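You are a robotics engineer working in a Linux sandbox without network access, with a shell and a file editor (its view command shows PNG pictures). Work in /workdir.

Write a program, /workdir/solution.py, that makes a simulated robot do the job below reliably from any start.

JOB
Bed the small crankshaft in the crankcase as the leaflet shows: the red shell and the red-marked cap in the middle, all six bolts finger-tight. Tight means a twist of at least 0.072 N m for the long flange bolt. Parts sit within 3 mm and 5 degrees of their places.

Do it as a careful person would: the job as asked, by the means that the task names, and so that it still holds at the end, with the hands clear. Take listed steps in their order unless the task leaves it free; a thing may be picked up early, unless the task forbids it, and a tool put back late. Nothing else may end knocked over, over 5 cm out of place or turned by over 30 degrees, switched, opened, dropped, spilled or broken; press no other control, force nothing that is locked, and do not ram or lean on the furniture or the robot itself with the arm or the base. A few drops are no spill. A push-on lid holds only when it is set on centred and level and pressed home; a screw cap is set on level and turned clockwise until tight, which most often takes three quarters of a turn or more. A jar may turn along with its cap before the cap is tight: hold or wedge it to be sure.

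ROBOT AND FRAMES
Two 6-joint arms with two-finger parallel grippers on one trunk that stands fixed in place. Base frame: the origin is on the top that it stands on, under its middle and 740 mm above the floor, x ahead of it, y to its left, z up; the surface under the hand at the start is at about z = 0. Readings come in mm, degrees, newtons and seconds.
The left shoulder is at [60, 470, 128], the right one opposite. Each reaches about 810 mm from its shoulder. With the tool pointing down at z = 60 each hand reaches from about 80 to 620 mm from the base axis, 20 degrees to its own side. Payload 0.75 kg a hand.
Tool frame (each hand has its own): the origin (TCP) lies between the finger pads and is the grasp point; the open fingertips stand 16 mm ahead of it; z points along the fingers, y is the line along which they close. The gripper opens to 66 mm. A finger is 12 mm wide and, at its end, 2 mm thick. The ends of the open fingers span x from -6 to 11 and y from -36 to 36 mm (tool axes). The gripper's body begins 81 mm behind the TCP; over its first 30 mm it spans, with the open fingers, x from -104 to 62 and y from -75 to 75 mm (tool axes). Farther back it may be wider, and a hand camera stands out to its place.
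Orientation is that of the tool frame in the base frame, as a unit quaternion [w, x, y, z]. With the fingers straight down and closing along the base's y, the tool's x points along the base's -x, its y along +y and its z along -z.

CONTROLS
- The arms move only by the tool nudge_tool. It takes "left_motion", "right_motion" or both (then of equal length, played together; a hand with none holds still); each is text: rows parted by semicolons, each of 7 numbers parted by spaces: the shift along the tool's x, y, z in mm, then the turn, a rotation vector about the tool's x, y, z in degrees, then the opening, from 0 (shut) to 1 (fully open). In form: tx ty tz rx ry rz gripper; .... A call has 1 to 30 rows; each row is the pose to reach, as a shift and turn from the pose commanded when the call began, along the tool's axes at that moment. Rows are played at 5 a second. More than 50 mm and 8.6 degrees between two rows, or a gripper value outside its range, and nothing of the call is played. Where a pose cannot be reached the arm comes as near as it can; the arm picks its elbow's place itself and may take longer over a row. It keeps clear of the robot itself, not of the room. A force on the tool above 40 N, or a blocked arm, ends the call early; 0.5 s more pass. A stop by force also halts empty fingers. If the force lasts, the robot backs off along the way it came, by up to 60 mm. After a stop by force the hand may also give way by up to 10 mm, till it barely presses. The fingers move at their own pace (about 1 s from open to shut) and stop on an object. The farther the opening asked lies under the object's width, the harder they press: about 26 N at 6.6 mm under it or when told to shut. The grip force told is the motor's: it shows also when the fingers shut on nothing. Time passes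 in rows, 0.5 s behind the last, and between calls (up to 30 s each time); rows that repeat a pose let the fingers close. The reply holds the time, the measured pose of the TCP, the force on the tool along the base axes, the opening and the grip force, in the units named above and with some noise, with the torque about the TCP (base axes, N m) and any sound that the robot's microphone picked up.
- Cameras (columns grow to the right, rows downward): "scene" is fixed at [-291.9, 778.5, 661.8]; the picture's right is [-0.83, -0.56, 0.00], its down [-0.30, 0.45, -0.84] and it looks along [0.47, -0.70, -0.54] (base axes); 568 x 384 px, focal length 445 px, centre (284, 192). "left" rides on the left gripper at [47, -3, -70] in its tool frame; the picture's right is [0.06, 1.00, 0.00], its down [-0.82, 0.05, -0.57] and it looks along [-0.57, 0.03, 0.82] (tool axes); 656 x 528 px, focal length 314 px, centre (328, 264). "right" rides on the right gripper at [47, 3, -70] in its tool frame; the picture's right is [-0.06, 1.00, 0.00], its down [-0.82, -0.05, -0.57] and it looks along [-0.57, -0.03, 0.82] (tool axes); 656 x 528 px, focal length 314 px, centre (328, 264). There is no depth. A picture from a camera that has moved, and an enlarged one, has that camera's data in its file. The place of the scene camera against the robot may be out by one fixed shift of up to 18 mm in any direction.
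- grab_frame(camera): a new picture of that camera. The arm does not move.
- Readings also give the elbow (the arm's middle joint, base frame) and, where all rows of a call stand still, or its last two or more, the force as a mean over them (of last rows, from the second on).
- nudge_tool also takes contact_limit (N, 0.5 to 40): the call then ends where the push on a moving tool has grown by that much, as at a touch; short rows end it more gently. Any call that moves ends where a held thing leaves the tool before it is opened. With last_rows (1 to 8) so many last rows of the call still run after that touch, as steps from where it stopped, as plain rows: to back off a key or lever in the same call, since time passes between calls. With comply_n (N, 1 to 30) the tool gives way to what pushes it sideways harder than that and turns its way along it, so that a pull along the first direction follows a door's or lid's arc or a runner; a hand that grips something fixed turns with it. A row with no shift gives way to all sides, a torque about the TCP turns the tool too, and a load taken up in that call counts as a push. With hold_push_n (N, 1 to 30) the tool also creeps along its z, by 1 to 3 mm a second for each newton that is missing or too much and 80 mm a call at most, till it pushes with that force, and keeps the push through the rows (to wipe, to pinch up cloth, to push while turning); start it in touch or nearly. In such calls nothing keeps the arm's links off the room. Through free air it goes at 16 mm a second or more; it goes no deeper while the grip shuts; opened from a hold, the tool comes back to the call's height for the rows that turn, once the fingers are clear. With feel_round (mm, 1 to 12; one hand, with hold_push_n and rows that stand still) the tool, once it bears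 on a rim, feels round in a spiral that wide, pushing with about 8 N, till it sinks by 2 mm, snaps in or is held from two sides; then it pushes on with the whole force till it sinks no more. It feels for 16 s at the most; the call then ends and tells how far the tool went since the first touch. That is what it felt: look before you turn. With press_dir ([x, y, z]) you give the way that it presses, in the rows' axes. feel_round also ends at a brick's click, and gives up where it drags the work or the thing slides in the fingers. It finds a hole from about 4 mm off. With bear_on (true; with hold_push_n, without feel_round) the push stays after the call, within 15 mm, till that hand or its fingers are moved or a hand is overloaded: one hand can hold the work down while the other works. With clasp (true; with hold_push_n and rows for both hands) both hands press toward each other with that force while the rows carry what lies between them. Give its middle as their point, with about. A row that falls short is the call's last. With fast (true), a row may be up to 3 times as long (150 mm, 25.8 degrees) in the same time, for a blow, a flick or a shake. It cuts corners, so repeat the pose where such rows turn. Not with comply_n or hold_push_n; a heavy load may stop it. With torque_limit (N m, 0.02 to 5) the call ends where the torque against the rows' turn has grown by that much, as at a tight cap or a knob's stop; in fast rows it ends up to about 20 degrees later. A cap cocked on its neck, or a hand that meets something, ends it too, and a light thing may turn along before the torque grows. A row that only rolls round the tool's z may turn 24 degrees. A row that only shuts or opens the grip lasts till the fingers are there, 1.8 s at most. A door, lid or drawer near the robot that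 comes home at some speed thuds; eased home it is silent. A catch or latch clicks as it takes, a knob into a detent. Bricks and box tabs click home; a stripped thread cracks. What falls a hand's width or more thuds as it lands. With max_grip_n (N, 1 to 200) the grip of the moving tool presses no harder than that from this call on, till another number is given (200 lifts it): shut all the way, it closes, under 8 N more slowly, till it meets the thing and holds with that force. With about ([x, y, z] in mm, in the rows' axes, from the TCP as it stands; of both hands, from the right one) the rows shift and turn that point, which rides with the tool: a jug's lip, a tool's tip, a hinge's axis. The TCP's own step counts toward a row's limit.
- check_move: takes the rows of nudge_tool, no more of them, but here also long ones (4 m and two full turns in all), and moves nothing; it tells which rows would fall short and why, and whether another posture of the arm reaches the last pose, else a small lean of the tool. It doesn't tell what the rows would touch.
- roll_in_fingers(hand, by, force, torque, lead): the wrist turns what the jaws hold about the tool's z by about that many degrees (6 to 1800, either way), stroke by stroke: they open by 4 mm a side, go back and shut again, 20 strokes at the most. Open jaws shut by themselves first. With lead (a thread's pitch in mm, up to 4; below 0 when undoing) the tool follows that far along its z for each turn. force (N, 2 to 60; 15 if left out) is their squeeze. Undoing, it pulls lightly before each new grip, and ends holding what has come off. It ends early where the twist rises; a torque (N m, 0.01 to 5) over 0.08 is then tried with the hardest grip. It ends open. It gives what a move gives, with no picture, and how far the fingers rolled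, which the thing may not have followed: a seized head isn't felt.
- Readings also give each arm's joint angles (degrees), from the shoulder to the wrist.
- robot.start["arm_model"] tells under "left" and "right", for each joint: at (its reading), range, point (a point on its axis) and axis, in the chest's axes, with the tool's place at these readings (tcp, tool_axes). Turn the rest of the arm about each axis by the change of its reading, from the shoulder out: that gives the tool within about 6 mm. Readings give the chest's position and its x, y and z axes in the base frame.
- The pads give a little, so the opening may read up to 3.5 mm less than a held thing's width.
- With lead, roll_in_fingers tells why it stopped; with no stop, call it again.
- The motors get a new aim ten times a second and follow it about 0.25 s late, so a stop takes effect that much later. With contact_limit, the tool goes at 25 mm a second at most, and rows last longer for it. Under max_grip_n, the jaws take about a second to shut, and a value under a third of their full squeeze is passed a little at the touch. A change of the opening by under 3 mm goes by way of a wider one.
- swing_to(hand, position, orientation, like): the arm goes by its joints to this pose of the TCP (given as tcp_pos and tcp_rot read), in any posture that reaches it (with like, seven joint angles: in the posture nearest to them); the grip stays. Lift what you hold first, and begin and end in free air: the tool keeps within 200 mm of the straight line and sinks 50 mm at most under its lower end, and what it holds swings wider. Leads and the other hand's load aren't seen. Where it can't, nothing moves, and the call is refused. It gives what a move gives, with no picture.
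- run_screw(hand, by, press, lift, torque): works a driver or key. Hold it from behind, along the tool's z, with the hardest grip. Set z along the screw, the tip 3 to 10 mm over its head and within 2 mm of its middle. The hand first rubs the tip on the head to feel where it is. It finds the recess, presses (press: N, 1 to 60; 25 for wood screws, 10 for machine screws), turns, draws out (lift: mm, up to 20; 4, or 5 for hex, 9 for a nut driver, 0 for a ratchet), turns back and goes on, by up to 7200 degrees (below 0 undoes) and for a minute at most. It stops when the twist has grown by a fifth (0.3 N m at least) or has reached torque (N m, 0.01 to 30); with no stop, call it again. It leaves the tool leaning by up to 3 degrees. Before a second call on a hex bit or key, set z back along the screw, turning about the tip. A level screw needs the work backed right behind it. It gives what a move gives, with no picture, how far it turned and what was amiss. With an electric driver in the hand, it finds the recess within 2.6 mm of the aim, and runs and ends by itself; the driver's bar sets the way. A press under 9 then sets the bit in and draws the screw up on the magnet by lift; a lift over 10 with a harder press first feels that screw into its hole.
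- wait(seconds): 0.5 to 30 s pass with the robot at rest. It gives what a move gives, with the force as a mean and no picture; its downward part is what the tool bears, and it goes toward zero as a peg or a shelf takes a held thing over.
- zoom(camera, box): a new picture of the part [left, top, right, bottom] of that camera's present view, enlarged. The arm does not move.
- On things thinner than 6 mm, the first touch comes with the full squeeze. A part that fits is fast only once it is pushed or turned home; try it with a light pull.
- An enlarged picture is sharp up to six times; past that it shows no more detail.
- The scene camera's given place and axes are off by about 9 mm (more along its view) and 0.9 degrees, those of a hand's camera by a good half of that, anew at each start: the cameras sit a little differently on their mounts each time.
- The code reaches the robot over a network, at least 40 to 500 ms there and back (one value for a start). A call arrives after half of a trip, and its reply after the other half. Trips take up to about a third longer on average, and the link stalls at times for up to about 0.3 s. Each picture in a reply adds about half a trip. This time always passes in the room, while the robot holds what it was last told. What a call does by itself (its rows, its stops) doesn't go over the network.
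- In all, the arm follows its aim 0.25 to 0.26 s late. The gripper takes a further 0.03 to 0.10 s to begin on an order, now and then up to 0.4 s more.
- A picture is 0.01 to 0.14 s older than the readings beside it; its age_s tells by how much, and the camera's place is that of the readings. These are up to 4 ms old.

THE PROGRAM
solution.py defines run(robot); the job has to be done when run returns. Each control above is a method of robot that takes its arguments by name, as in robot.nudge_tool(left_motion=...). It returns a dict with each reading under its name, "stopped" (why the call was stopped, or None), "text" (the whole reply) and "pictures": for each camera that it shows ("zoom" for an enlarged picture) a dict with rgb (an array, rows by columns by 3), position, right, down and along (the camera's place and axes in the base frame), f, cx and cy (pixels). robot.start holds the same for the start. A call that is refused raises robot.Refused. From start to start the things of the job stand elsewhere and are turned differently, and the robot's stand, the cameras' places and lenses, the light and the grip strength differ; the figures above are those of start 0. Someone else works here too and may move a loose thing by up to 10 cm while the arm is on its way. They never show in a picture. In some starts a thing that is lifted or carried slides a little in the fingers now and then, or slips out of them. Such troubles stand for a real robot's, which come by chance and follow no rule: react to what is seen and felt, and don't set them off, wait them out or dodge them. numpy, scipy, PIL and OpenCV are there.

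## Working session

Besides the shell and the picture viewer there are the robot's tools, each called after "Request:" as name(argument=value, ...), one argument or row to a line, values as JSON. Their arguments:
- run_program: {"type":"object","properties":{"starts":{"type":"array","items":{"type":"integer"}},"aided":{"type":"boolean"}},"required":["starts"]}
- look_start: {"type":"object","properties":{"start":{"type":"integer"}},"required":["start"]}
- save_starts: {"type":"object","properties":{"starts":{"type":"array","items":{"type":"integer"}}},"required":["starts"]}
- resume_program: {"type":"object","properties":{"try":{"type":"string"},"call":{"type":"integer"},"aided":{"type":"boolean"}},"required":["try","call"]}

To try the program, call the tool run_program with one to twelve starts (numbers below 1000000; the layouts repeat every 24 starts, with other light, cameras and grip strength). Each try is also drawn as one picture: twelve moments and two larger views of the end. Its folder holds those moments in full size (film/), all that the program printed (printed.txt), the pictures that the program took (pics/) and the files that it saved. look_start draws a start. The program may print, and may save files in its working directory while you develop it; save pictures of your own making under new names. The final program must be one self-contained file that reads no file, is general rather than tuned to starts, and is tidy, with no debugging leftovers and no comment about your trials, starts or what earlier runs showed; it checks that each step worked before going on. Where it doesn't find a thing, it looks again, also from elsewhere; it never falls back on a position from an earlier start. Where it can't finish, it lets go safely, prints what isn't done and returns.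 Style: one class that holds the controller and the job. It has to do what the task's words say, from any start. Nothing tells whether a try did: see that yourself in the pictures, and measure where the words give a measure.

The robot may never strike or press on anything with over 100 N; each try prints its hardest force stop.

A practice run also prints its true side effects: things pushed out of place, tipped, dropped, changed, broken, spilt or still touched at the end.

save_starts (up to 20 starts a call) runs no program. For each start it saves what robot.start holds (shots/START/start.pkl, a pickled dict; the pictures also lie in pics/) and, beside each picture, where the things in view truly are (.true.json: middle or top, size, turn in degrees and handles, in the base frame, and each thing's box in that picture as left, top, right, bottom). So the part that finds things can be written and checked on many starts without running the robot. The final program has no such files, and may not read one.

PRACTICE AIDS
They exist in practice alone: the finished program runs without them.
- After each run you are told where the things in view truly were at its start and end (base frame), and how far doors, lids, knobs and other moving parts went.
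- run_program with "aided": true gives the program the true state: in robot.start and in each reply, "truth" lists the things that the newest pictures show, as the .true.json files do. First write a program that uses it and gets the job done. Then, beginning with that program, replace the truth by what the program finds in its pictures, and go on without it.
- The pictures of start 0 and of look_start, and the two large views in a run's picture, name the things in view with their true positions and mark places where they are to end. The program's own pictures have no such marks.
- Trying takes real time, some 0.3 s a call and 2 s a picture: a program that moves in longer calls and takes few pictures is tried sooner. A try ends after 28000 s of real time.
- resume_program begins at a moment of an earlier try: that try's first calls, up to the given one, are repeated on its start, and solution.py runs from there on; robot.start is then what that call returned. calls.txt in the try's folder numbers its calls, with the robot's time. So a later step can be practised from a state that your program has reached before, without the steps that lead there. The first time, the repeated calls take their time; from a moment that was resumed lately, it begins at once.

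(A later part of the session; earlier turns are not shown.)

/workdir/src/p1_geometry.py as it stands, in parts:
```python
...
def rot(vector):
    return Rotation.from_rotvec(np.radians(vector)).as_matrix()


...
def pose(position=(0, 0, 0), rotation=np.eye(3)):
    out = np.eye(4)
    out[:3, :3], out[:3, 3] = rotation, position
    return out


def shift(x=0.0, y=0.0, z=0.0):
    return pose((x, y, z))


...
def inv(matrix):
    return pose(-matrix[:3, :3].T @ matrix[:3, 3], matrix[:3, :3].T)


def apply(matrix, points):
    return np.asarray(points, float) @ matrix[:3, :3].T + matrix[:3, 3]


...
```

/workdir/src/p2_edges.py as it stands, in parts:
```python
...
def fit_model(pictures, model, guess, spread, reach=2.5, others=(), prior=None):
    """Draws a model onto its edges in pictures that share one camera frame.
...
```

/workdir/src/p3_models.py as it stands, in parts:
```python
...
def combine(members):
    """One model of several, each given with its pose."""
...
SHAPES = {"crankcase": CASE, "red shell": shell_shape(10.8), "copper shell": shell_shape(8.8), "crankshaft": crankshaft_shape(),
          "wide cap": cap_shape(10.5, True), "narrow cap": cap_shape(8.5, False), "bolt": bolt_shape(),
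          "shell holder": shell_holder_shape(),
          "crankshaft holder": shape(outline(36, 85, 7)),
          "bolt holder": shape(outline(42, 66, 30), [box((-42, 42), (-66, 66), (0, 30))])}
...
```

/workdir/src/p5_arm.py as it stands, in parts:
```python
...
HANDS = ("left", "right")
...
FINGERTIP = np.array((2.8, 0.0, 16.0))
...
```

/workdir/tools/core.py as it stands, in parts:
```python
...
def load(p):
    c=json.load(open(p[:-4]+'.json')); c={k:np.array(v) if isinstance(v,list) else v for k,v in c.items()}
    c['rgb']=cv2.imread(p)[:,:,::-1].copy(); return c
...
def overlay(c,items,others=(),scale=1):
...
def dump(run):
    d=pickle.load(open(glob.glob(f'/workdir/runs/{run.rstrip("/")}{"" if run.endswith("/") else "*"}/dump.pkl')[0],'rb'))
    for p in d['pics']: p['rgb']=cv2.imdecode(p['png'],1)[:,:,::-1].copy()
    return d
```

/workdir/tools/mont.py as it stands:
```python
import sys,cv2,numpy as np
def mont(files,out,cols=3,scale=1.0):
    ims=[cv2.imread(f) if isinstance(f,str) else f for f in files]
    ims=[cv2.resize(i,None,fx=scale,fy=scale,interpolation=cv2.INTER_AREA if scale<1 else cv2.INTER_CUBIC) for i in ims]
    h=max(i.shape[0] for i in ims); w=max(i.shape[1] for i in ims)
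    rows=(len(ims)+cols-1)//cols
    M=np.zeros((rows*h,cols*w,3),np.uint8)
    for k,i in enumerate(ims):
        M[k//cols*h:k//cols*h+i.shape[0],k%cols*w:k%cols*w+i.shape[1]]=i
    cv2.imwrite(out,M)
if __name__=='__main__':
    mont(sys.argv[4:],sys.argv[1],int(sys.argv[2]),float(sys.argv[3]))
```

View /workdir/runs/030_start2/film.png

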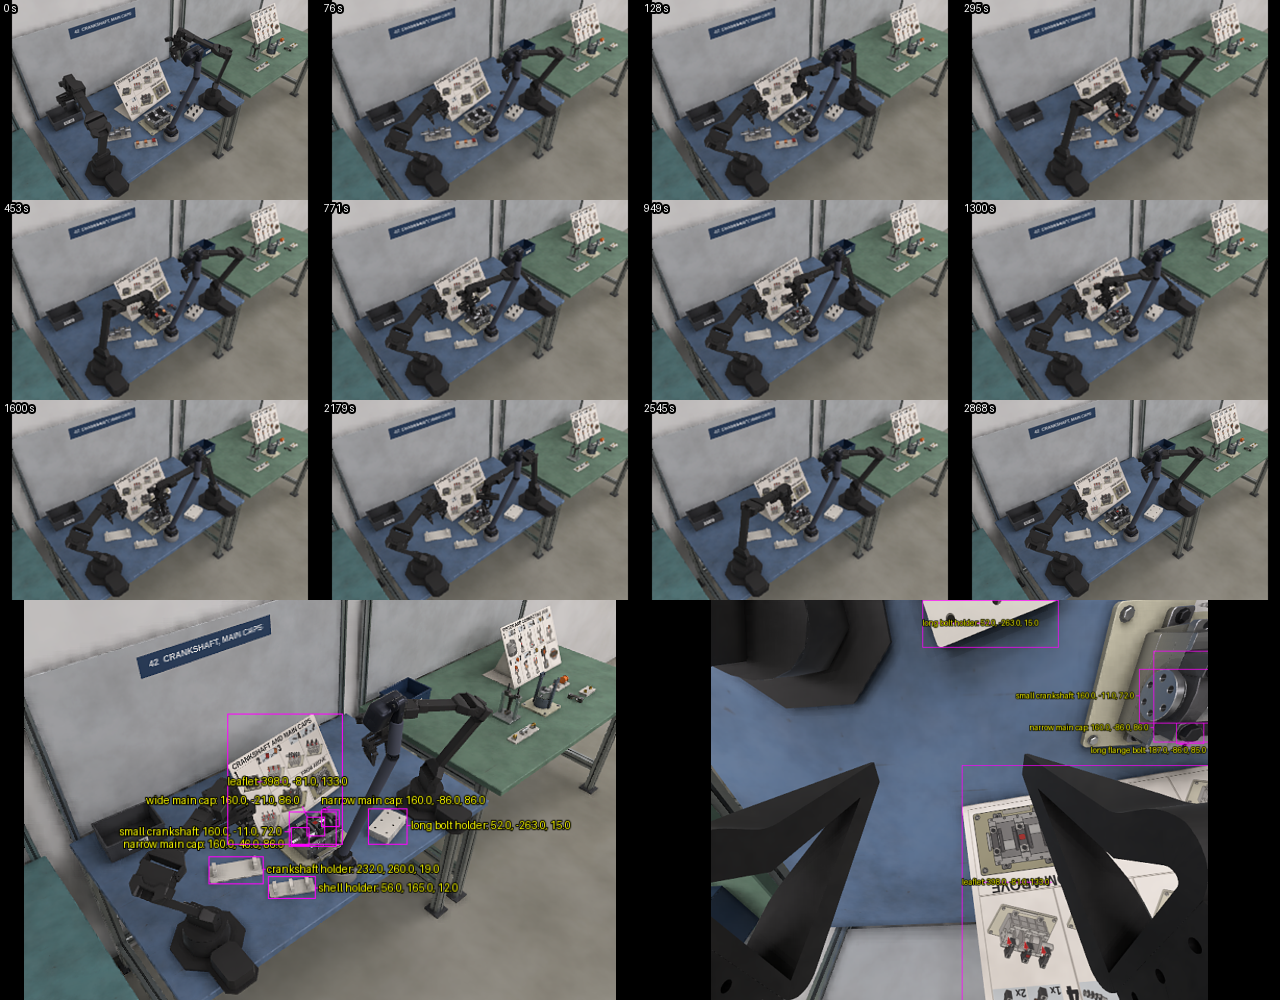

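```bash
cd /workdir && grep -v "  settle True" runs/030_start3/notes.txt | cut -c1-170 | tail -32; cat runs/030_start3/printed.txt | tail -20; sed -n 185,200p runs/030_start3/calls.txt | cut -c1-200
```

```text
84 t220 spot bolt holder [42.9 -192.4 -0.4] -12
84 t220 spot wide cap [249.6 -89.3 1.2] 161
84 t220 spot narrow cap [197.8 -272.7 -0.7] 28
84 t220 spot narrow cap [202.1 -183.5 -0.7] 13
84 t220 MARK fit_shells
88 t236  standing shell holder 0.78 [-0.7 -1.2 2.7 -0.0 0.1 0.2] at [27.7 206.7 3.2]
88 t236 MARK install red shell
88 t236 TAKE left red shell [23.4 154.9 33.2]
92 t242  standing shell holder 0.89 [0.1 0.7 -1.9 -0.1 0.0 -0.0] at [27.8 207.4 1.3]
96 t248  standing red shell 0.92 [0.3 0.6 0.0 -0.0 -0.0 0.3] at [23.8 156.1 31.3]
110 t276 taken red shell True 20.8
115 t286  held red shell 0.81 [-0.2 0.0 -0.0 0.0 0.3 -0.0]
115 t286  case [0.3 0.1 0.2 -0.0 0.0 0.1]
131 t314  let go at [0.2 0.4 -19.5] gap 21.9 F [-1.4, 1.7, -0.7]
137 t324  case [0.1 -0.1 0.0 0.0 0.1 0.0]
137 t324 INSPECT red shell [0.0 0.0 0.0] 0.61 [-0.1 0.0 -0.0 0.0 -6.3 -0.0]
137 t324 MARK install copper shell
137 t324 TAKE left copper shell [32.3 259.2 31.3]
142 t334  standing shell holder 0.8 [0.4 0.4 0.6 0.0 0.0 -0.1] at [28.3 207.7 1.9]
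146 t340  standing copper shell 0.83 [0.4 -0.9 0.0 -0.0 -0.0 -0.1] at [33.1 258.5 31.9]
154 t358 taken copper shell True 17.1
159 t369  held copper shell 0.76 [0.9 0.0 -1.5 0.0 -0.6 0.1]
159 t369  case [-0.3 0.1 -0.3 0.1 -0.0 -0.0]
170 t390  let go at [-0.4 -65.6 -19.8] gap 18.0 F [2.4, -5.4, 0.7]
176 t400  case [-0.2 -0.1 -0.3 0.1 -0.0 -0.0]
176 t400 INSPECT copper shell [0.0 -66.0 0.0] 1.0 [-0.0 0.0 -0.0 -0.0 -2.4 0.0]
176 t400 MARK install copper shell
176 t400 TAKE left copper shell [28.3 207.7 31.9]
181 t410  standing shell holder 0.87 [-0.4 -2.1 0.2 0.0 0.0 -0.1] at [27.7 205.7 2.1]
185 t416  standing copper shell 0.98 [0.5 0.5 -0.0 -0.0 0.0 0.1] at [28.3 206.2 32.1]
193 t434 taken copper shell True 16.6
194 t436 nudge_tool >> heard: thud stopped in row 9 (left hand): the held thing left the tool; the commanded pose is now the measured one
194 t436 nudge_tool >> heard: thud stopped in row 9 (left hand): the held thing left the tool; the commanded pose is now the measured one
Traceback (most recent call last):
  File "solution.py", line 1445, in run
    try: experiment(d)
         ~~~~~~~~~~^^^
  File "solution.py", line 1450, in experiment
    d.mark(step.__name__); step()
                           ~~~~^^
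  File "solution.py", line 1363, in fit_shells
    self.install("copper shell" if y else "red shell", shift(y=y))
    ~~~~~~~~~~~~^^^^^^^^^^^^^^^^^^^^^^^^^^^^^^^^^^^^^^^^^^^^^^^^^^
  File "solution.py", line 1430, in install
    self.mark('install '+a[0]); return super().install(*a)
                                       ~~~~~~~~~~~~~~~^^^^
  File "solution.py", line 1330, in install
    raise RuntimeError("dropped")
RuntimeError: dropped

real 501 cpu 51
185 416.1 s zoom
186 418.4 s nudge_tool
187 420.8 s nudge_tool
188 422.4 s nudge_tool
189 425.1 s nudge_tool
190 426.7 s nudge_tool
191 428.5 s nudge_tool
192 430.1 s nudge_tool
193 433.5 s nudge_tool
194 436.5 s nudge_tool
```

```bash
cd /workdir && grep -v "  settle True" runs/030_start14/notes.txt | cut -c1-170 | tail -32; cat > /tmp/a.py <<'E'
import sys; sys.path.insert(0,'/workdir/tools')
from core import *
d=dump('030_start2/')
for n,c,a,r in d['log']:
    if n in (87,91,108,134,148,174,200,508): print(n,c,r.get('truth'))
E
python3 /tmp/a.py | cut -c1-1500
```

```text
0 t0 MARK prepare
71 t133 spot shell holder [87.9 308.8 6.3] -29
71 t133 spot crankshaft holder [201.2 286.3 2.5] -1
81 t176 spot bolt holder [27.3 -258.9 1.1] -169
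81 t176 spot wide cap [215.9 -178.1 0.8] 171
81 t176 spot narrow cap [91.9 -139.6 0.5] -8
81 t176 spot narrow cap [166.9 -289.6 0.8] 4
81 t176 MARK fit_shells
85 t190  standing shell holder 0.81 [1.7 3.1 -0.7 -0.1 0.1 0.1] at [91.0 310.7 5.6]
85 t190 MARK install red shell
85 t190 TAKE left red shell [65.6 265.3 35.6]
89 t195  standing shell holder 0.86 [0.0 -1.0 -1.0 -0.1 0.1 -0.1] at [90.5 309.8 4.6]
93 t199  standing red shell 0.95 [0.3 0.7 -0.0 -0.0 0.0 0.1] at [65.7 264.9 34.6]
101 t213 taken red shell True 20.9
106 t222  held red shell 0.8 [1.2 0.0 -3.9 -0.1 -1.7 0.2]
106 t222  case [0.3 0.3 -0.3 0.0 0.3 -0.1]
114 t234  let go at [1.5 0.4 -20.7] gap 21.9 F [-0.8, 2.3, -0.3]
120 t242  case [0.5 0.2 -0.3 0.0 0.2 -0.1]
120 t242 INSPECT red shell [0.0 0.0 0.0] 0.82 [-0.2 0.0 -0.1 0.0 -1.7 0.0]
120 t242 MARK install copper shell
120 t242 TAKE left copper shell [115.9 355.2 34.6]
125 t251  standing shell holder 0.84 [-0.2 4.0 0.5 0.1 0.1 0.0] at [92.3 313.4 5.1]
158 t251 SLID shell holder [-2.7 -59.9 0.0] False
87 zoom [{'name': 'small crankshaft', 'centre': [237.0, 268.0, 42.0], 'size': [189.0, 62.0, 53.0], 'yaw': -117.0, 'tilt': 0, 'foot_top_z': [16.0, 68.0]}, {'name': 'copper bearing shell', 'centre': [80.0, 209.0, 21.0], 'size': [18.0, 34.0, 17.0], 'yaw': -119.0, 'tilt': 0, 'foot_top_z': [13.0, 30.0]}, {'name': 'narrow main cap', 'centre': [167.0, -288.0, 14.0], 'size': [17.0, 72.0, 28.0], 'yaw': -65.0, 'tilt': 0, 'foot_top_z': [0.0, 29.0]}, {'name': 'red bearing shell', 'centre': [30.0, 118.0, 21.0], 'size': [22.0, 34.0, 17.0], 'yaw': -119.0, 'tilt': 0, 'foot_top_z': [13.0, 30.0]}, {'name': 'wide main cap', 'centre': [200.0, -190.0, 14.0], 'size': [21.0, 72.0, 28.0], 'yaw': -75.0, 'tilt': 0, 'foot_top_z': [0.0, 29.0]}, {'name': 'copper bearing shell', 'centre': [55.0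, 164.0, 21.0], 'size': [18.0, 34.0, 17.0], 'yaw': -119.0, 'tilt': 0, 'foot_top_z': [13.0, 30.0]}, {'name': 'narrow main cap', 'centre': [255.0, -372.0, 14.0], 'size': [17.0, 72.0, 28.0], 'yaw': -51.0, 'tilt': 0, 'foot_top_z': [0.0, 29.0]}, {'name': 'long flange bolt', 'centre': [63.0, -215.0, 29.0], 'size': [17.0, 17.0, 50.0], 'yaw': -76.0, 'tilt': 0, 'foot_top_z': [4.0, 55.0]}, {'name': 'long flange bolt', 'centre': [75.0, -260.0, 29.0], 'size': [17.0, 17.0, 50.0], 'yaw': -76.0, 'tilt': 0, 'foot_top_z': [4.0, 55.0]}, {'name': 'shell holder', 'centre': [55.0, 164.0, 12.0], 'size': [144.0, 52.0, 24.0], 'yaw': -119.0, 'tilt': 0, 'foot_top_z': [0.0, 24.0]}, {'name': 'long bolt holder', 'centre': [52.0, -265.0, 15.0], 
91 zoom [{'name': 'small crankshaft', 'centre': [237.0, 268.0, 42.0], 'size': [189.0, 62.0, 53.0], 'yaw': -117.0, 'tilt': 0, 'foot_top_z': [16.0, 68.0]}, {'name': 'copper bearing shell', 'centre': [80.0, 209.0, 21.0], 'size': [18.0, 34.0, 17.0], 'yaw': -119.0, 'tilt': 0, 'foot_top_z': [13.0, 30.0]}, {'name': 'narrow main cap', 'centre': [167.0, -288.0, 14.0], 'size': [17.0, 72.0, 28.0], 'yaw': -65.0, 'tilt': 0, 'foot_top_z': [0.0, 29.0]}, {'name': 'red bearing shell', 'centre': [30.0, 118.0, 21.0], 'size': [22.0, 34.0, 17.0], 'yaw': -119.0, 'tilt': 0, 'foot_top_z': [13.0, 30.0]}, {'name': 'wide main cap', 'centre': [200.0, -190.0, 14.0], 'size': [21.0, 72.0, 28.0], 'yaw': -75.0, 'tilt': 0, 'foot_top_z': [0.0, 29.0]}, {'name': 'copper bearing shell', 'centre': [55.0, 164.0, 21.0], 'size': [18.0, 34.0, 17.0], 'yaw': -119.0, 'tilt': 0, 'foot_top_z': [13.0, 30.0]}, {'name': 'narrow main cap', 'centre': [255.0, -372.0, 14.0], 'size': [17.0, 72.0, 28.0], 'yaw': -51.0, 'tilt': 0, 'foot_top_z': [0.0, 29.0]}, {'name': 'long flange bolt', 'centre': [63.0, -215.0, 29.0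], 'size': [17.0, 17.0, 50.0], 'yaw': -76.0, 'tilt': 0, 'foot_top_z': [4.0, 55.0]}, {'name': 'long flange bolt', 'centre': [75.0, -260.0, 29.0], 'size': [17.0, 17.0, 50.0], 'yaw': -76.0, 'tilt': 0, 'foot_top_z': [4.0, 55.0]}, {'name': 'shell holder', 'centre': [55.0, 164.0, 12.0], 'size': [144.0, 52.0, 24.0], 'yaw': -119.0, 'tilt': 0, 'foot_top_z': [0.0, 24.0]}, {'name': 'long bolt holder', 'centre': [52.0, -265.0, 15.0], 
108 grab_frame [{'name': 'small crankshaft', 'centre': [237.0, 268.0, 42.0], 'size': [189.0, 62.0, 53.0], 'yaw': -117.0, 'tilt': 0, 'foot_top_z': [16.0, 68.0]}, {'name': 'copper bearing shell', 'centre': [81.0, 210.0, 21.0], 'size': [18.0, 34.0, 17.0], 'yaw': -119.0, 'tilt': 0, 'foot_top_z': [13.0, 30.0]}, {'name': 'narrow main cap', 'centre': [167.0, -288.0, 14.0], 'size': [17.0, 72.0, 28.0], 'yaw': -65.0, 'tilt': 0, 'foot_top_z': [0.0, 29.0]}, {'name': 'red bearing shell', 'centre': [160.0, -19.0, 90.0], 'size': [22.0, 34.0, 17.0], 'yaw': -90.0, 'tilt': 0, 'foot_top_z': [81.0, 98.0]}, {'name': 'wide main cap', 'centre': [200.0, -190.0, 14.0], 'size': [21.0, 72.0, 28.0], 'yaw': -75.0, 'tilt': 0, 'foot_top_z': [0.0, 29.0]}, {'name': 'copper bearing shell', 'centre': [56.0, 164.0, 21.0], 'size': [18.0, 34.0, 17.0], 'yaw': -119.0, 'tilt': 0, 'foot_top_z': [13.0, 30.0]}, {'name': 'narrow main cap', 'centre': [255.0, -372.0, 14.0], 'size': [17.0, 72.0, 28.0], 'yaw': -51.0, 'tilt': 0, 'foot_top_z': [0.0, 29.0]}, {'name': 'long flange bolt', 'centre': [63.0, -215.0, 29.0], 'size': [17.0, 17.0, 50.0], 'yaw': -76.0, 'tilt': 0, 'foot_top_z': [4.0, 55.0]}, {'name': 'long flange bolt', 'centre': [75.0, -260.0, 29.0], 'size': [17.0, 17.0, 50.0], 'yaw': -76.0, 'tilt': 0, 'foot_top_z': [4.0, 55.0]}, {'name': 'shell holder', 'centre': [56.0, 164.0, 12.0], 'size': [144.0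, 52.0, 24.0], 'yaw': -119.0, 'tilt': 0, 'foot_top_z': [0.0, 24.0]}, {'name': 'leaflet', 'centre': [398.0, -81.0, 133.0], '
134 zoom [{'name': 'small crankshaft', 'centre': [237.0, 268.0, 42.0], 'size': [189.0, 62.0, 53.0], 'yaw': -117.0, 'tilt': 0, 'foot_top_z': [16.0, 68.0]}, {'name': 'copper bearing shell', 'centre': [81.0, 210.0, 21.0], 'size': [18.0, 34.0, 17.0], 'yaw': -119.0, 'tilt': 0, 'foot_top_z': [13.0, 30.0]}, {'name': 'narrow main cap', 'centre': [167.0, -288.0, 14.0], 'size': [17.0, 72.0, 28.0], 'yaw': -65.0, 'tilt': 0, 'foot_top_z': [0.0, 29.0]}, {'name': 'red bearing shell', 'centre': [160.0, -20.0, 63.0], 'size': [22.0, 34.0, 17.0], 'yaw': -90.0, 'tilt': 1, 'foot_top_z': [55.0, 72.0]}, {'name': 'wide main cap', 'centre': [200.0, -190.0, 14.0], 'size': [21.0, 72.0, 28.0], 'yaw': -75.0, 'tilt': 0, 'foot_top_z': [0.0, 29.0]}, {'name': 'copper bearing shell', 'centre': [56.0, 164.0, 21.0], 'size': [18.0, 34.0, 17.0], 'yaw': -119.0, 'tilt': 0, 'foot_top_z': [13.0, 30.0]}, {'name': 'narrow main cap', 'centre': [255.0, -372.0, 14.0], 'size': [17.0, 72.0, 28.0], 'yaw': -51.0, 'tilt': 0, 'foot_top_z': [0.0, 29.0]}, {'name': 'long flange bolt', 'centre': [63.0, -215.0, 29.0], 'size': [17.0, 17.0, 50.0], 'yaw': -76.0, 'tilt': 0, 'foot_top_z': [4.0, 55.0]}, {'name': 'long flange bolt', 'centre': [75.0, -260.0, 29.0], 'size': [17.0, 17.0, 50.0], 'yaw': -76.0, 'tilt': 0, 'foot_top_z': [4.0, 55.0]}, {'name': 'shell holder', 'centre': [56.0, 164.0, 12.0], 'size': [144.0, 52.0, 24.0], 'yaw': -119.0, 'tilt': 0, 'foot_top_z': [0.0, 24.0]}, {'name': 'crankshaft holder', 'centre': [233.0, 260.0, 19.0]
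148 grab_frame [{'name': 'small crankshaft', 'centre': [237.0, 268.0, 42.0], 'size': [189.0, 62.0, 53.0], 'yaw': -117.0, 'tilt': 0, 'foot_top_z': [16.0, 68.0]}, {'name': 'copper bearing shell', 'centre': [162.0, -86.0, 94.0], 'size': [18.0, 34.0, 17.0], 'yaw': -90.0, 'tilt': 0, 'foot_top_z': [85.0, 102.0]}, {'name': 'narrow main cap', 'centre': [167.0, -288.0, 14.0], 'size': [17.0, 72.0, 28.0], 'yaw': -65.0, 'tilt': 0, 'foot_top_z': [0.0, 29.0]}, {'name': 'red bearing shell', 'centre': [160.0, -20.0, 63.0], 'size': [22.0, 34.0, 17.0], 'yaw': -90.0, 'tilt': 1, 'foot_top_z': [55.0, 72.0]}, {'name': 'wide main cap', 'centre': [200.0, -190.0, 14.0], 'size': [21.0, 72.0, 28.0], 'yaw': -75.0, 'tilt': 0, 'foot_top_z': [0.0, 29.0]}, {'name': 'copper bearing shell', 'centre': [56.0, 165.0, 21.0], 'size': [18.0, 34.0, 17.0], 'yaw': -119.0, 'tilt': 0, 'foot_top_z': [13.0, 30.0]}, {'name': 'narrow main cap', 'centre': [255.0, -372.0, 14.0], 'size': [17.0, 72.0, 28.0], 'yaw': -51.0, 'tilt': 0, 'foot_top_z': [0.0, 29.0]}, {'name': 'long flange bolt', 'centre': [63.0, -215.0, 29.0], 'size': [17.0, 17.0, 50.0], 'yaw': -76.0, 'tilt': 0, 'foot_top_z': [4.0, 55.0]}, {'name': 'long flange bolt', 'centre': [75.0, -260.0, 29.0], 'size': [17.0, 17.0, 50.0], 'yaw': -76.0, 'tilt': 0, 'foot_top_z': [4.0, 55.0]}, {'name': 'leaflet', 'centre': [398.0, -81.0, 133.0], 'size': [420.0, 193.0, 265.0], 'yaw': -82.0, 'tilt': 0, 'foot_top_z': [0.0, 265.0]}, {'name': 'long bolt holder', 'centre': [52.0, -265.0, 
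174 zoom [{'name': 'small crankshaft', 'centre': [237.0, 268.0, 42.0], 'size': [189.0, 62.0, 53.0], 'yaw': -117.0, 'tilt': 0, 'foot_top_z': [16.0, 68.0]}, {'name': 'copper bearing shell', 'centre': [160.0, -86.0, 63.0], 'size': [18.0, 34.0, 17.0], 'yaw': -90.0, 'tilt': 1, 'foot_top_z': [55.0, 72.0]}, {'name': 'narrow main cap', 'centre': [167.0, -288.0, 14.0], 'size': [17.0, 72.0, 28.0], 'yaw': -65.0, 'tilt': 0, 'foot_top_z': [0.0, 29.0]}, {'name': 'red bearing shell', 'centre': [160.0, -20.0, 63.0], 'size': [22.0, 34.0, 17.0], 'yaw': -90.0, 'tilt': 1, 'foot_top_z': [55.0, 72.0]}, {'name': 'wide main cap', 'centre': [200.0, -190.0, 14.0], 'size': [21.0, 72.0, 28.0], 'yaw': -75.0, 'tilt': 0, 'foot_top_z': [0.0, 29.0]}, {'name': 'copper bearing shell', 'centre': [56.0, 165.0, 21.0], 'size': [18.0, 34.0, 17.0], 'yaw': -119.0, 'tilt': 0, 'foot_top_z': [13.0, 30.0]}, {'name': 'narrow main cap', 'centre': [255.0, -372.0, 14.0], 'size': [17.0, 72.0, 28.0], 'yaw': -51.0, 'tilt': 0, 'foot_top_z': [0.0, 29.0]}, {'name': 'long flange bolt', 'centre': [63.0, -215.0, 29.0], 'size': [17.0, 17.0, 50.0], 'yaw': -76.0, 'tilt': 0, 'foot_top_z': [4.0, 55.0]}, {'name': 'long flange bolt', 'centre': [75.0, -260.0, 29.0], 'size': [17.0, 17.0, 50.0], 'yaw': -76.0, 'tilt': 0, 'foot_top_z': [4.0, 55.0]}, {'name': 'shell holder', 'centre': [56.0, 165.0, 12.0], 'size': [144.0, 52.0, 24.0], 'yaw': -119.0, 'tilt': 0, 'foot_top_z': [0.0, 24.0]}, {'name': 'crankshaft holder', 'centre': [233.0, 260.0, 19.0]
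200 grab_frame [{'name': 'small crankshaft', 'centre': [237.0, 268.0, 42.0], 'size': [189.0, 62.0, 53.0], 'yaw': -117.0, 'tilt': 0, 'foot_top_z': [16.0, 68.0]}, {'name': 'copper bearing shell', 'centre': [160.0, -86.0, 63.0], 'size': [18.0, 34.0, 17.0], 'yaw': -90.0, 'tilt': 1, 'foot_top_z': [55.0, 72.0]}, {'name': 'narrow main cap', 'centre': [167.0, -288.0, 14.0], 'size': [17.0, 72.0, 28.0], 'yaw': -65.0, 'tilt': 0, 'foot_top_z': [0.0, 29.0]}, {'name': 'red bearing shell', 'centre': [160.0, -20.0, 63.0], 'size': [22.0, 34.0, 17.0], 'yaw': -90.0, 'tilt': 1, 'foot_top_z': [55.0, 72.0]}, {'name': 'wide main cap', 'centre': [200.0, -190.0, 14.0], 'size': [21.0, 72.0, 28.0], 'yaw': -75.0, 'tilt': 0, 'foot_top_z': [0.0, 29.0]}, {'name': 'copper bearing shell', 'centre': [162.0, 46.0, 87.0], 'size': [18.0, 34.0, 17.0], 'yaw': -90.0, 'tilt': 0, 'foot_top_z': [79.0, 96.0]}, {'name': 'narrow main cap', 'centre': [255.0, -372.0, 14.0], 'size': [17.0, 72.0, 28.0], 'yaw': -51.0, 'tilt': 0, 'foot_top_z': [0.0, 29.0]}, {'name': 'long flange bolt', 'centre': [63.0, -215.0, 29.0], 'size': [17.0, 17.0, 50.0], 'yaw': -76.0, 'tilt': 0, 'foot_top_z': [4.0, 55.0]}, {'name': 'long flange bolt', 'centre': [75.0, -260.0, 29.0], 'size': [17.0, 17.0, 50.0], 'yaw': -76.0, 'tilt': 0, 'foot_top_z': [4.0, 55.0]}, {'name': 'shell holder', 'centre': [56.0, 165.0, 12.0], 'size': [144.0, 52.0, 24.0], 'yaw': -119.0, 'tilt': 0, 'foot_top_z': [0.0, 24.0]}, {'name': 'crankshaft holder', 'centre': [233.0, 260.0, 
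508 grab_frame [{'name': 'small crankshaft', 'centre': [160.0, -11.0, 72.0], 'size': [189.0, 62.0, 53.0], 'yaw': -90.0, 'tilt': 1, 'foot_top_z': [45.0, 99.0]}, {'name': 'copper bearing shell', 'centre': [160.0, -86.0, 63.0], 'size': [18.0, 34.0, 17.0], 'yaw': -90.0, 'tilt': 0, 'foot_top_z': [55.0, 72.0]}, {'name': 'narrow main cap', 'centre': [160.0, -88.0, 86.0], 'size': [17.0, 72.0, 28.0], 'yaw': -90.0, 'tilt': 0, 'foot_top_z': [72.0, 101.0]}, {'name': 'red bearing shell', 'centre': [160.0, -20.0, 63.0], 'size': [22.0, 34.0, 17.0], 'yaw': -90.0, 'tilt': 0, 'foot_top_z': [55.0, 72.0]}, {'name': 'wide main cap', 'centre': [160.0, -20.0, 86.0], 'size': [21.0, 72.0, 28.0], 'yaw': -90.0, 'tilt': 0, 'foot_top_z': [72.0, 101.0]}, {'name': 'copper bearing shell', 'centre': [160.0, 45.0, 63.0], 'size': [18.0, 34.0, 17.0], 'yaw': -90.0, 'tilt': 0, 'foot_top_z': [55.0, 72.0]}, {'name': 'narrow main cap', 'centre': [160.0, 46.0, 86.0], 'size': [17.0, 72.0, 28.0], 'yaw': -90.0, 'tilt': 0, 'foot_top_z': [72.0, 101.0]}, {'name': 'long flange bolt', 'centre': [30.0, -271.0, 29.0], 'size': [17.0, 17.0, 50.0], 'yaw': -76.0, 'tilt': 0, 'foot_top_z': [4.0, 55.0]}, {'name': 'long flange bolt', 'centre': [75.0, -260.0, 29.0], 'size': [17.0, 17.0, 50.0], 'yaw': -76.0, 'tilt': 0, 'foot_top_z': [4.0, 55.0]}, {'name': 'long flange bolt', 'centre': [183.0, -88.0, 133.0], 'size': [17.0, 17.0, 50.0], 'yaw': -30.0, 'tilt': 1, 'foot_top_z': [108.0, 159.0]}, {'name': 'long flange bolt', 'centre': [86.0, -
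```

```bash
cd /workdir
cat > tools/heldtruth.py <<'E'
import sys; sys.path.insert(0,'/workdir/tools')
from core import *
for run in sys.argv[1:]:
    d=dump(run+'/'); L={n:r for n,c,a,r in d['log']}
    for p in d['pics']:
        if p['gap']>45 or p['gap']<5 or 29<p['gap']<31: continue
        tips=apply(p['tool'],FINGERTIP)
        T=L[p['n']].get('truth') or []
        t=min(T,key=lambda t:np.linalg.norm(np.array(t['centre'])-tips))
        print(run,p['n'],p['hand'],t['name'][:14],'gap',p['gap'],'centre-tips',np.array(t['centre'])-tips,'top-tips %.1f'%(t['foot_top_z'][1]-tips[2]),'tilt',t['tilt'])
E
python3 tools/heldtruth.py 030_start2 030_start3 030_start14; grep -h "held" runs/030_start{2,3,14}/notes.txt | cut -c1-100
```

```text
030_start2 108 left red bearing sh gap 21.1 centre-tips [-1.57 -3.4   7.96] top-tips 16.0 tilt 0
030_start2 148 left copper bearing gap 16.9 centre-tips [-0.36 -3.09  7.49] top-tips 15.5 tilt 0
030_start2 200 left copper bearing gap 16.5 centre-tips [-1.45 -3.14  5.64] top-tips 14.6 tilt 0
030_start2 248 left small cranksha gap 40.8 centre-tips [ -2.31   6.9  -10.55] top-tips 16.5 tilt 0
030_start2 252 left small cranksha gap 40.8 centre-tips [ -1.24   6.31 -10.32] top-tips 16.7 tilt 0
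030_start2 311 right narrow main ca gap 17.2 centre-tips [-1.99 -3.45 -9.42] top-tips 4.6 tilt 0
030_start2 372 right narrow main ca gap 17.3 centre-tips [-1.61 -2.36 -8.76] top-tips 5.2 tilt 0
030_start2 456 right wide main cap gap 21.1 centre-tips [-1.04 -2.5  -8.58] top-tips 5.4 tilt 1
030_start2 508 right long flange bo gap 11.8 centre-tips [  0.21  -3.09 -19.89] top-tips 6.1 tilt 1
030_start2 527 right long flange bo gap 11.8 centre-tips [  1.63  -3.44 -19.98] top-tips 6.0 tilt 3
030_start2 591 right long flange bo gap 12.1 centre-tips [  0.01  -3.01 -19.73] top-tips 5.3 tilt 1
030_start2 644 right long flange bo gap 12.1 centre-tips [ -0.17  -2.04 -17.62] top-tips 7.4 tilt 0
030_start2 708 right long flange bo gap 12.3 centre-tips [  0.98  -2.66 -20.49] top-tips 5.5 tilt 0
030_start2 772 right long flange bo gap 11.7 centre-tips [  0.16  -2.37 -18.6 ] top-tips 6.4 tilt 1
030_start2 821 right long flange bo gap 12.2 centre-tips [  0.51  -2.71 -18.67] top-tips 6.3 tilt 0
030_start3 115 left red bearing sh gap 20.8 centre-tips [ 6.77 -0.58  6.86] top-tips 14.9 tilt 1
030_start3 159 left copper bearing gap 17.1 centre-tips [ 7.12 -0.8   7.37] top-tips 16.4 tilt 0
030_start14 106 left red bearing sh gap 20.9 centre-tips [-0.57 -0.96  6.56] top-tips 14.6 tilt 1
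108 t265  held red shell 0.75 [-0.0 -0.0 -0.0 -0.0 0.1 -0.1]
148 t343  held copper shell 0.87 [1.4 0.1 -2.3 0.1 -1.0 0.1]
200 t440  held copper shell 0.83 [1.3 -0.0 -3.5 0.0 -1.5 0.0]
248 t531  held crankshaft 0.82 [0.4 -0.0 -0.2 -0.0 -0.1 0.0]
252 t539  held crankshaft 0.86 [0.0 -0.0 -0.1 -0.1 -0.0 -0.0]
311 t647  held narrow cap 0.77 [0.1 0.1 -0.1 -0.0 0.2 -0.0]
372 t760  held narrow cap 0.8 [0.3 0.1 -0.0 -0.0 0.1 -0.0]
456 t907  held wide cap 0.79 [0.8 0.1 -0.0 -0.0 0.0 -0.1]
508 t1005  held bolt 0.85 [-0.3 1.5 -3.6 -2.4 -2.1 0.0]
527 t1037  held bolt 0.73 [-0.0 -0.0 -0.0 0.0 0.0 -0.0]
591 t1151  held bolt 0.87 [0.1 0.0 -1.4 -0.3 -2.5 -0.0]
644 t1249  held bolt 0.82 [0.0 -0.0 -0.0 -0.0 0.0 0.0]
708 t1363  held bolt 0.82 [-1.0 0.1 -3.9 -0.2 -3.5 0.0]
772 t1478  held bolt 0.79 [-0.2 -0.0 -2.4 -0.6 -2.8 0.0]
821 t1568  held bolt 0.78 [-0.2 -0.0 -0.0 -0.0 0.0 -0.0]
115 t286  held red shell 0.81 [-0.2 0.0 -0.0 0.0 0.3 -0.0]
159 t369  held copper shell 0.76 [0.9 0.0 -1.5 0.0 -0.6 0.1]
194 t436 nudge_tool >> heard: thud stopped in row 9 (left hand): the held thing left the tool; the c
106 t222  held red shell 0.8 [1.2 0.0 -3.9 -0.1 -1.7 0.2]
```

```bash
cd /workdir && cat > /tmp/a.py <<'E'
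import sys; sys.path.insert(0,'/workdir/tools')
from core import *
ims=[]
for run,items in (('030_start2',[(83,(58.8,167.3),-30,(-52,0,52)),(87,(58.8,167.3),-30,(-52,0,52)),(91,(58.8,167.3),-30,(-52,0,52)),(130,(60,169),-30,(0,52)),(134,(60,169),-30,(0,52)),(170,(59,168),-30,(0,)),(174,(59,168),-30,(0,))]),
   ('030_start3',[(92,(27.8,207.4),-5,(-52,0,52)),(96,(27.8,207.4),-5,(-52,0,52)),(181,(27.8,206.4),-5,(0,)),(185,(27.8,206.4),-5,(0,))]),
   ('030_start14',[(89,(90.5,309.8),-29,(-52,0,52)),(93,(90.5,309.8),-29,(-52,0,52))])):
    d=dump(run+'/'); P={p['n']:p for p in d['pics']}
    for n,xy,yaw,sl in items:
        p=P[n]; out=[]
        for nm,m in (('all',combine([(SHAPES['shell holder'],np.eye(4))]+[(SHAPES['red shell' if y==-52 else 'copper shell'],shift(0,y,30)) for y in sl])),
            ('plate',SHAPES['shell holder']),('shells',combine([(SHAPES['red shell' if y==-52 else 'copper shell'],shift(0,y,30)) for y in sl]))):
            g=inv(p['camera'])@pose((*xy,2),rot(Z*yaw))
            for it in range(3):
                g,sh,c,I=fit_model([p],m,g,(3,3,6,.1,.1,3),2.0,[p['fingers']])
            out.append(f"{nm} {(p['camera']@g)[:3,3]} {sh:.2f} {c}")
            if nm=='all' and n in(87,91): ims.append(overlay(p,[(m,g)],[p['fingers']],1.0))
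        print(run,n,'camz %.0f'%p['camera'][2,3],' | '.join(out))
cv2.imwrite('view/a.png',np.hstack(ims))
E
rm -f view/a.png; python3 /tmp/a.py
```

```text
030_start2 83 camz 259 all [ 59.31 167.43   1.27] 0.96 459 | plate [ 59.09 167.76   2.61] 0.88 142 | shells [ 59.52 167.42   0.97] 0.94 317
030_start2 87 camz 260 all [ 58.79 167.29   1.79] 0.94 463 | plate [ 58.64 167.63   3.01] 0.88 142 | shells [ 58.96 167.27   1.6 ] 0.93 321
030_start2 91 camz 145 all [ 58.77 167.31   1.  ] 0.85 245 | plate [ 57.9  168.08   3.07] 0.93 80 | shells [ 58.05 167.18   2.28] 0.92 167
030_start2 130 camz 262 all [ 60.09 169.03   1.5 ] 0.91 318 | plate [ 59.97 169.03   1.44] 0.94 142 | shells [ 60.16 169.09   1.88] 0.88 176
030_start2 134 camz 144 all [ 59.51 168.31   1.  ] 0.91 205 | plate [ 59.59 168.31   0.76] 0.94 72 | shells [ 59.28 169.04   2.25] 0.80 137
030_start2 170 camz 263 all [ 59.31 168.3    3.35] 0.87 194 | plate [ 59.87 168.75   1.54] 0.96 142 | shells [ 59.34 167.81   2.78] 0.87 52
030_start2 174 camz 146 all [ 59.67 168.59   0.65] 0.99 167 | plate [ 58.86 169.05   0.61] 0.69 118 | shells [ 58.59 168.23   2.49] 0.87 52
030_start3 92 camz 258 all [ 27.8  207.27   1.48] 0.87 463 | plate [ 27.83 208.03   1.63] 0.88 142 | shells [ 28.3  207.72   0.28] 0.90 321
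030_start3 96 camz 142 all [ 28.72 208.11   0.07] 0.89 265 | plate [ 27.64 208.52   2.1 ] 0.93 76 | shells [ 28.28 207.91   0.74] 0.89 192
030_start3 181 camz 260 all [ 27.7  205.68   2.17] 0.87 194 | plate [ 27.73 205.72   2.01] 0.88 142 | shells [ 28.07 206.38   1.45] 0.90 52
030_start3 185 camz 143 all [ 27.79 205.29   2.6 ] 0.90 165 | plate [ 27.85 205.39   2.4 ] 0.85 117 | shells [ 28.33 206.35   1.94] 1.00 52
030_start14 89 camz 262 all [ 90.79 310.01   3.91] 0.90 463 | plate [ 90.62 310.36   5.24] 0.84 142 | shells [ 91.07 310.06   3.3 ] 0.91 321
030_start14 93 camz 149 all [ 91.21 308.98   2.5 ] 0.97 230 | plate [ 90.47 309.73   4.52] 0.92 74 | shells [ 90.78 308.88   3.51] 0.93 162
```

View /workdir/view/a.png

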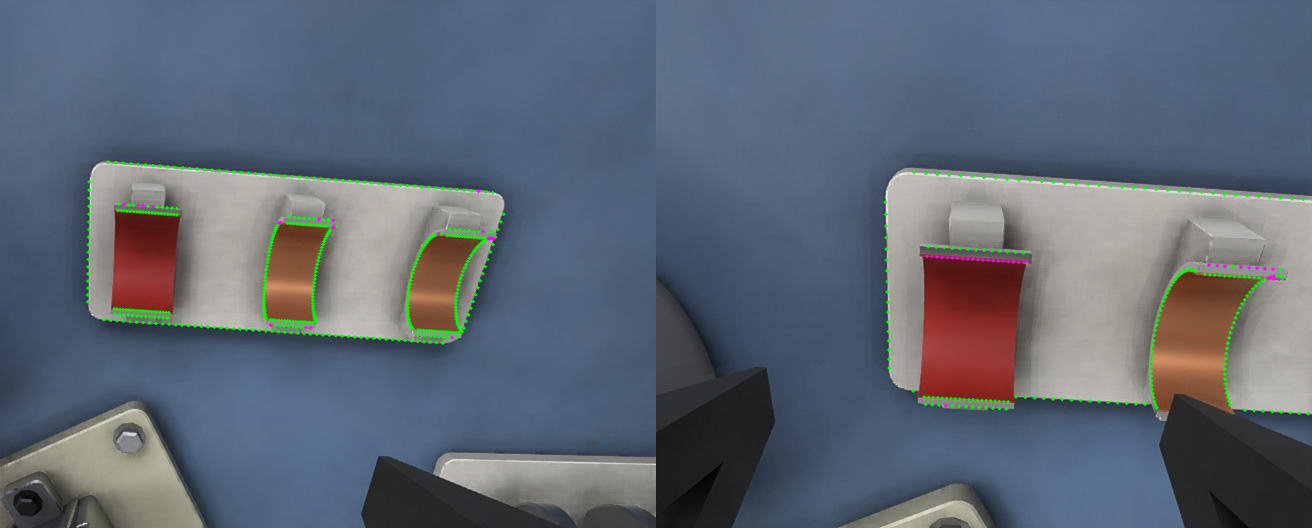

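```bash
cd /workdir && cat > /tmp/a.py <<'E'
import sys; sys.path.insert(0,'/workdir/tools')
from core import *
d=dump('030_start2/'); L={n:(c,a,r) for n,c,a,r in d['log']}
for end in (957,1083,1192,1311,1423,1537):
    h=[k for k in L[end-1][1]][0].split('_')[0]
    print(h,' '.join(f"{L[n][2][h+'_wrist_torque'][2]:.2f}/{L[n][2][h+'_finger_gap']:.1f}" for n in range(end-16,end+2)))
h='left'
print([ (round(L[n][2]['t']-L[n-1][2]['t'],1)) for n in range(865,900)])
print(L[1][2]['text'][:600])
import pickle
s=pickle.load(open('shots/0/start.pkl','rb'))
for h in HANDS: print([j['range'] for j in s['arm_model'][h]['joints']] if 'joints' in s['arm_model'][h] else s['arm_model'][h])
E
python3 /tmp/a.py | cut -c1-900
```

```text
right 0.08/21.9 -0.02/12.0 0.11/12.0 0.07/12.0 0.09/12.0 0.15/12.0 0.13/12.0 0.11/12.0 0.17/12.0 0.14/12.0 0.15/12.0 -0.09/21.9 -0.09/21.9 0.03/21.9 -0.07/21.9 -0.05/12.0 0.35/12.2 -0.02/12.2
left 0.07/12.2 -0.04/22.2 -0.07/22.2 -0.04/12.0 0.09/12.0 0.14/12.0 0.13/12.0 0.12/12.0 0.10/12.0 0.12/12.0 0.10/12.0 0.10/12.0 0.10/12.0 -0.05/22.0 -0.07/22.0 -0.10/11.8 0.31/12.0 0.09/12.0
right -0.11/22.1 -0.08/22.1 -0.09/12.2 0.08/12.2 0.15/12.2 0.09/12.2 0.08/12.2 0.12/12.2 0.08/12.2 0.13/12.2 0.16/12.2 0.16/12.2 -0.12/22.1 -0.08/22.1 -0.01/22.1 -0.10/11.8 0.35/12.1 0.03/12.1
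right 0.05/21.9 0.01/21.9 0.02/11.9 0.13/11.9 0.14/11.9 0.12/11.9 0.11/11.9 0.09/11.9 0.13/11.9 0.14/11.9 0.15/11.9 0.08/11.9 -0.13/21.9 -0.08/21.9 -0.02/11.8 0.16/11.8 0.36/12.4 -0.01/12.4
left -0.10/11.8 0.12/11.8 0.11/11.8 0.07/11.8 0.10/11.8 0.08/11.8 0.14/11.8 0.08/11.8 0.12/11.8 0.16/11.8 -0.05/22.1 -0.05/22.1 -0.10/12.2 0.08/12.2 0.10/12.2 0.10/12.2 0.28/12.2 -0.01/12.2
right 0.09/12.0 -0.14/21.8 -0.11/21.8 -0.12/11.9 0.13/11.9 0.14/11.9 0.16/11.9 0.14/11.9 0.09/11.9 0.13/11.9 0.12/11.9 0.18/11.9 0.16/11.9 -0.05/21.8 -0.11/21.8 -0.13/12.3 0.30/12.3 0.05/12.5
[2.6, 1.4, 1.8, 2.2, 1.3, 2.5, 1.5, 1.5, 1.7, 1.8, 2.2, 1.3, 2.7, 1.3, 1.8, 2.1, 1.4, 2.7, 1.3, 1.5, 1.6, 1.5, 1.8, 2.3, 1.3, 2.6, 1.4, 1.6, 1.7, 1.6, 1.8, 2.1, 1.4, 2.6, 1.4]
t: 0.9
left_tcp_pos: [299.6, 469.4, 324.0]
left_tcp_rot: [-0.01, 0.0, 1.0, 0.001]
left_ft_force: [-2.2, 0.6, -1.7]
left_wrist_torque: [-0.06, -0.11, -0.02]
left_finger_gap: 66.0
left_grip_force: 0.1
left_joint angles: [0.3, -19.1, 0.0, 91.1, -0.1, 109.1, 0.2]
left_elbow: [16.3, 467.9, 428.3]
right_tcp_pos: [280.4, -310.1, 339.4]
right_tcp_rot: [-0.008, 0.004, 1.0, -0.004]
right_ft_force: [0.8, 2.6, 2.3]
right_wrist_torque: [-0.11, 0.04, -0.09]
right_finger_gap: 66.0
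right_grip_force: 0.1
right_joint angles: [35.8, -12.1, 0.0, 81.6, 0.2, 111.6, 36.2]
right_elbow: [57.8, -472.4, 436.4]
chest pos
{'at': [0.1, -3.61, 0.0, 89.0, -0.1, 95.77, -0.28], 'range': [[-175.0, 175.0], [-104.0, 70.0], [0.0, 0.0], [2.0, 178.0], [-175.0, 175.0], [-105.0, 126.0], [-175.0, 175.0]], 'point': [[60.0, 470.0, -48.0], [60.0, 470.0, 0.0], [60.0, 470.0, 0.0], [100.5, 469.9, 303.2], [299.9, 469.6, 319.3], [399.5, 469.4, 327.3], [397.4, 469.6, 222.6]], 'axis': [[0.0, 0.0, -1.0], [0.0017, 1.0, 0.0], [0.0, 0.0, 0.0], [0.0017, 1.0, 0.0], [-0.9968, 0.0017, -0.0804], [0.0015, 1.0, 0.0018], [0.0202, -0.0018, 0.9998]], 'slides': [False, False, False, False, False, False, False], 'tcp': [395.6, 469.8, 127.6], 'tool_axes': [[-0.9998, 0.0055, 0.0194], [0.0056, 1.0, 0.0017], [-0.0194, 0.0018, -0.9998]]}
{'at': [14.46, -20.41, 0.0, 104.11, -0.05, 97.4, 14.38], 'range': [[-175.0, 175.0], [-104.0, 70.0], [0.0, 0.0], [2.0, 178.0], [-175.0, 175.0], [-105.0, 126.0], [-175.0, 175.0]], 'point': [[60.0, -470.0, -48.0], [60.0, -470.0, 0.0], [60.0, -470.0, 0.0], [12.7, -482.2, 302.0], [205.2, -432.6, 323.9], [301.5, -407.7, 334.9], [299.6, -408.3, 230.2]], 'axis': [[0.0, 0.0, 1.0], [-0.2497, 0.9683, 0.0], [0.0, 0.0, 0.0], [-0.2497, 0.9683, 0.0], [0.9625, 0.2482, 0.1097], [-0.2496, 0.9684, -0.0008], [-0.0183, -0.0056, -0.9998]], 'slides': [False, False, False, False, False, False, False], 'tcp': [297.9, -408.8, 135.2], 'tool_axes': [[-0.9998, -0.0004, 0.0175], [-0.0005, 1.0, -0.0056], [-0.0175, -0.0056, -0.9998]]}
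```

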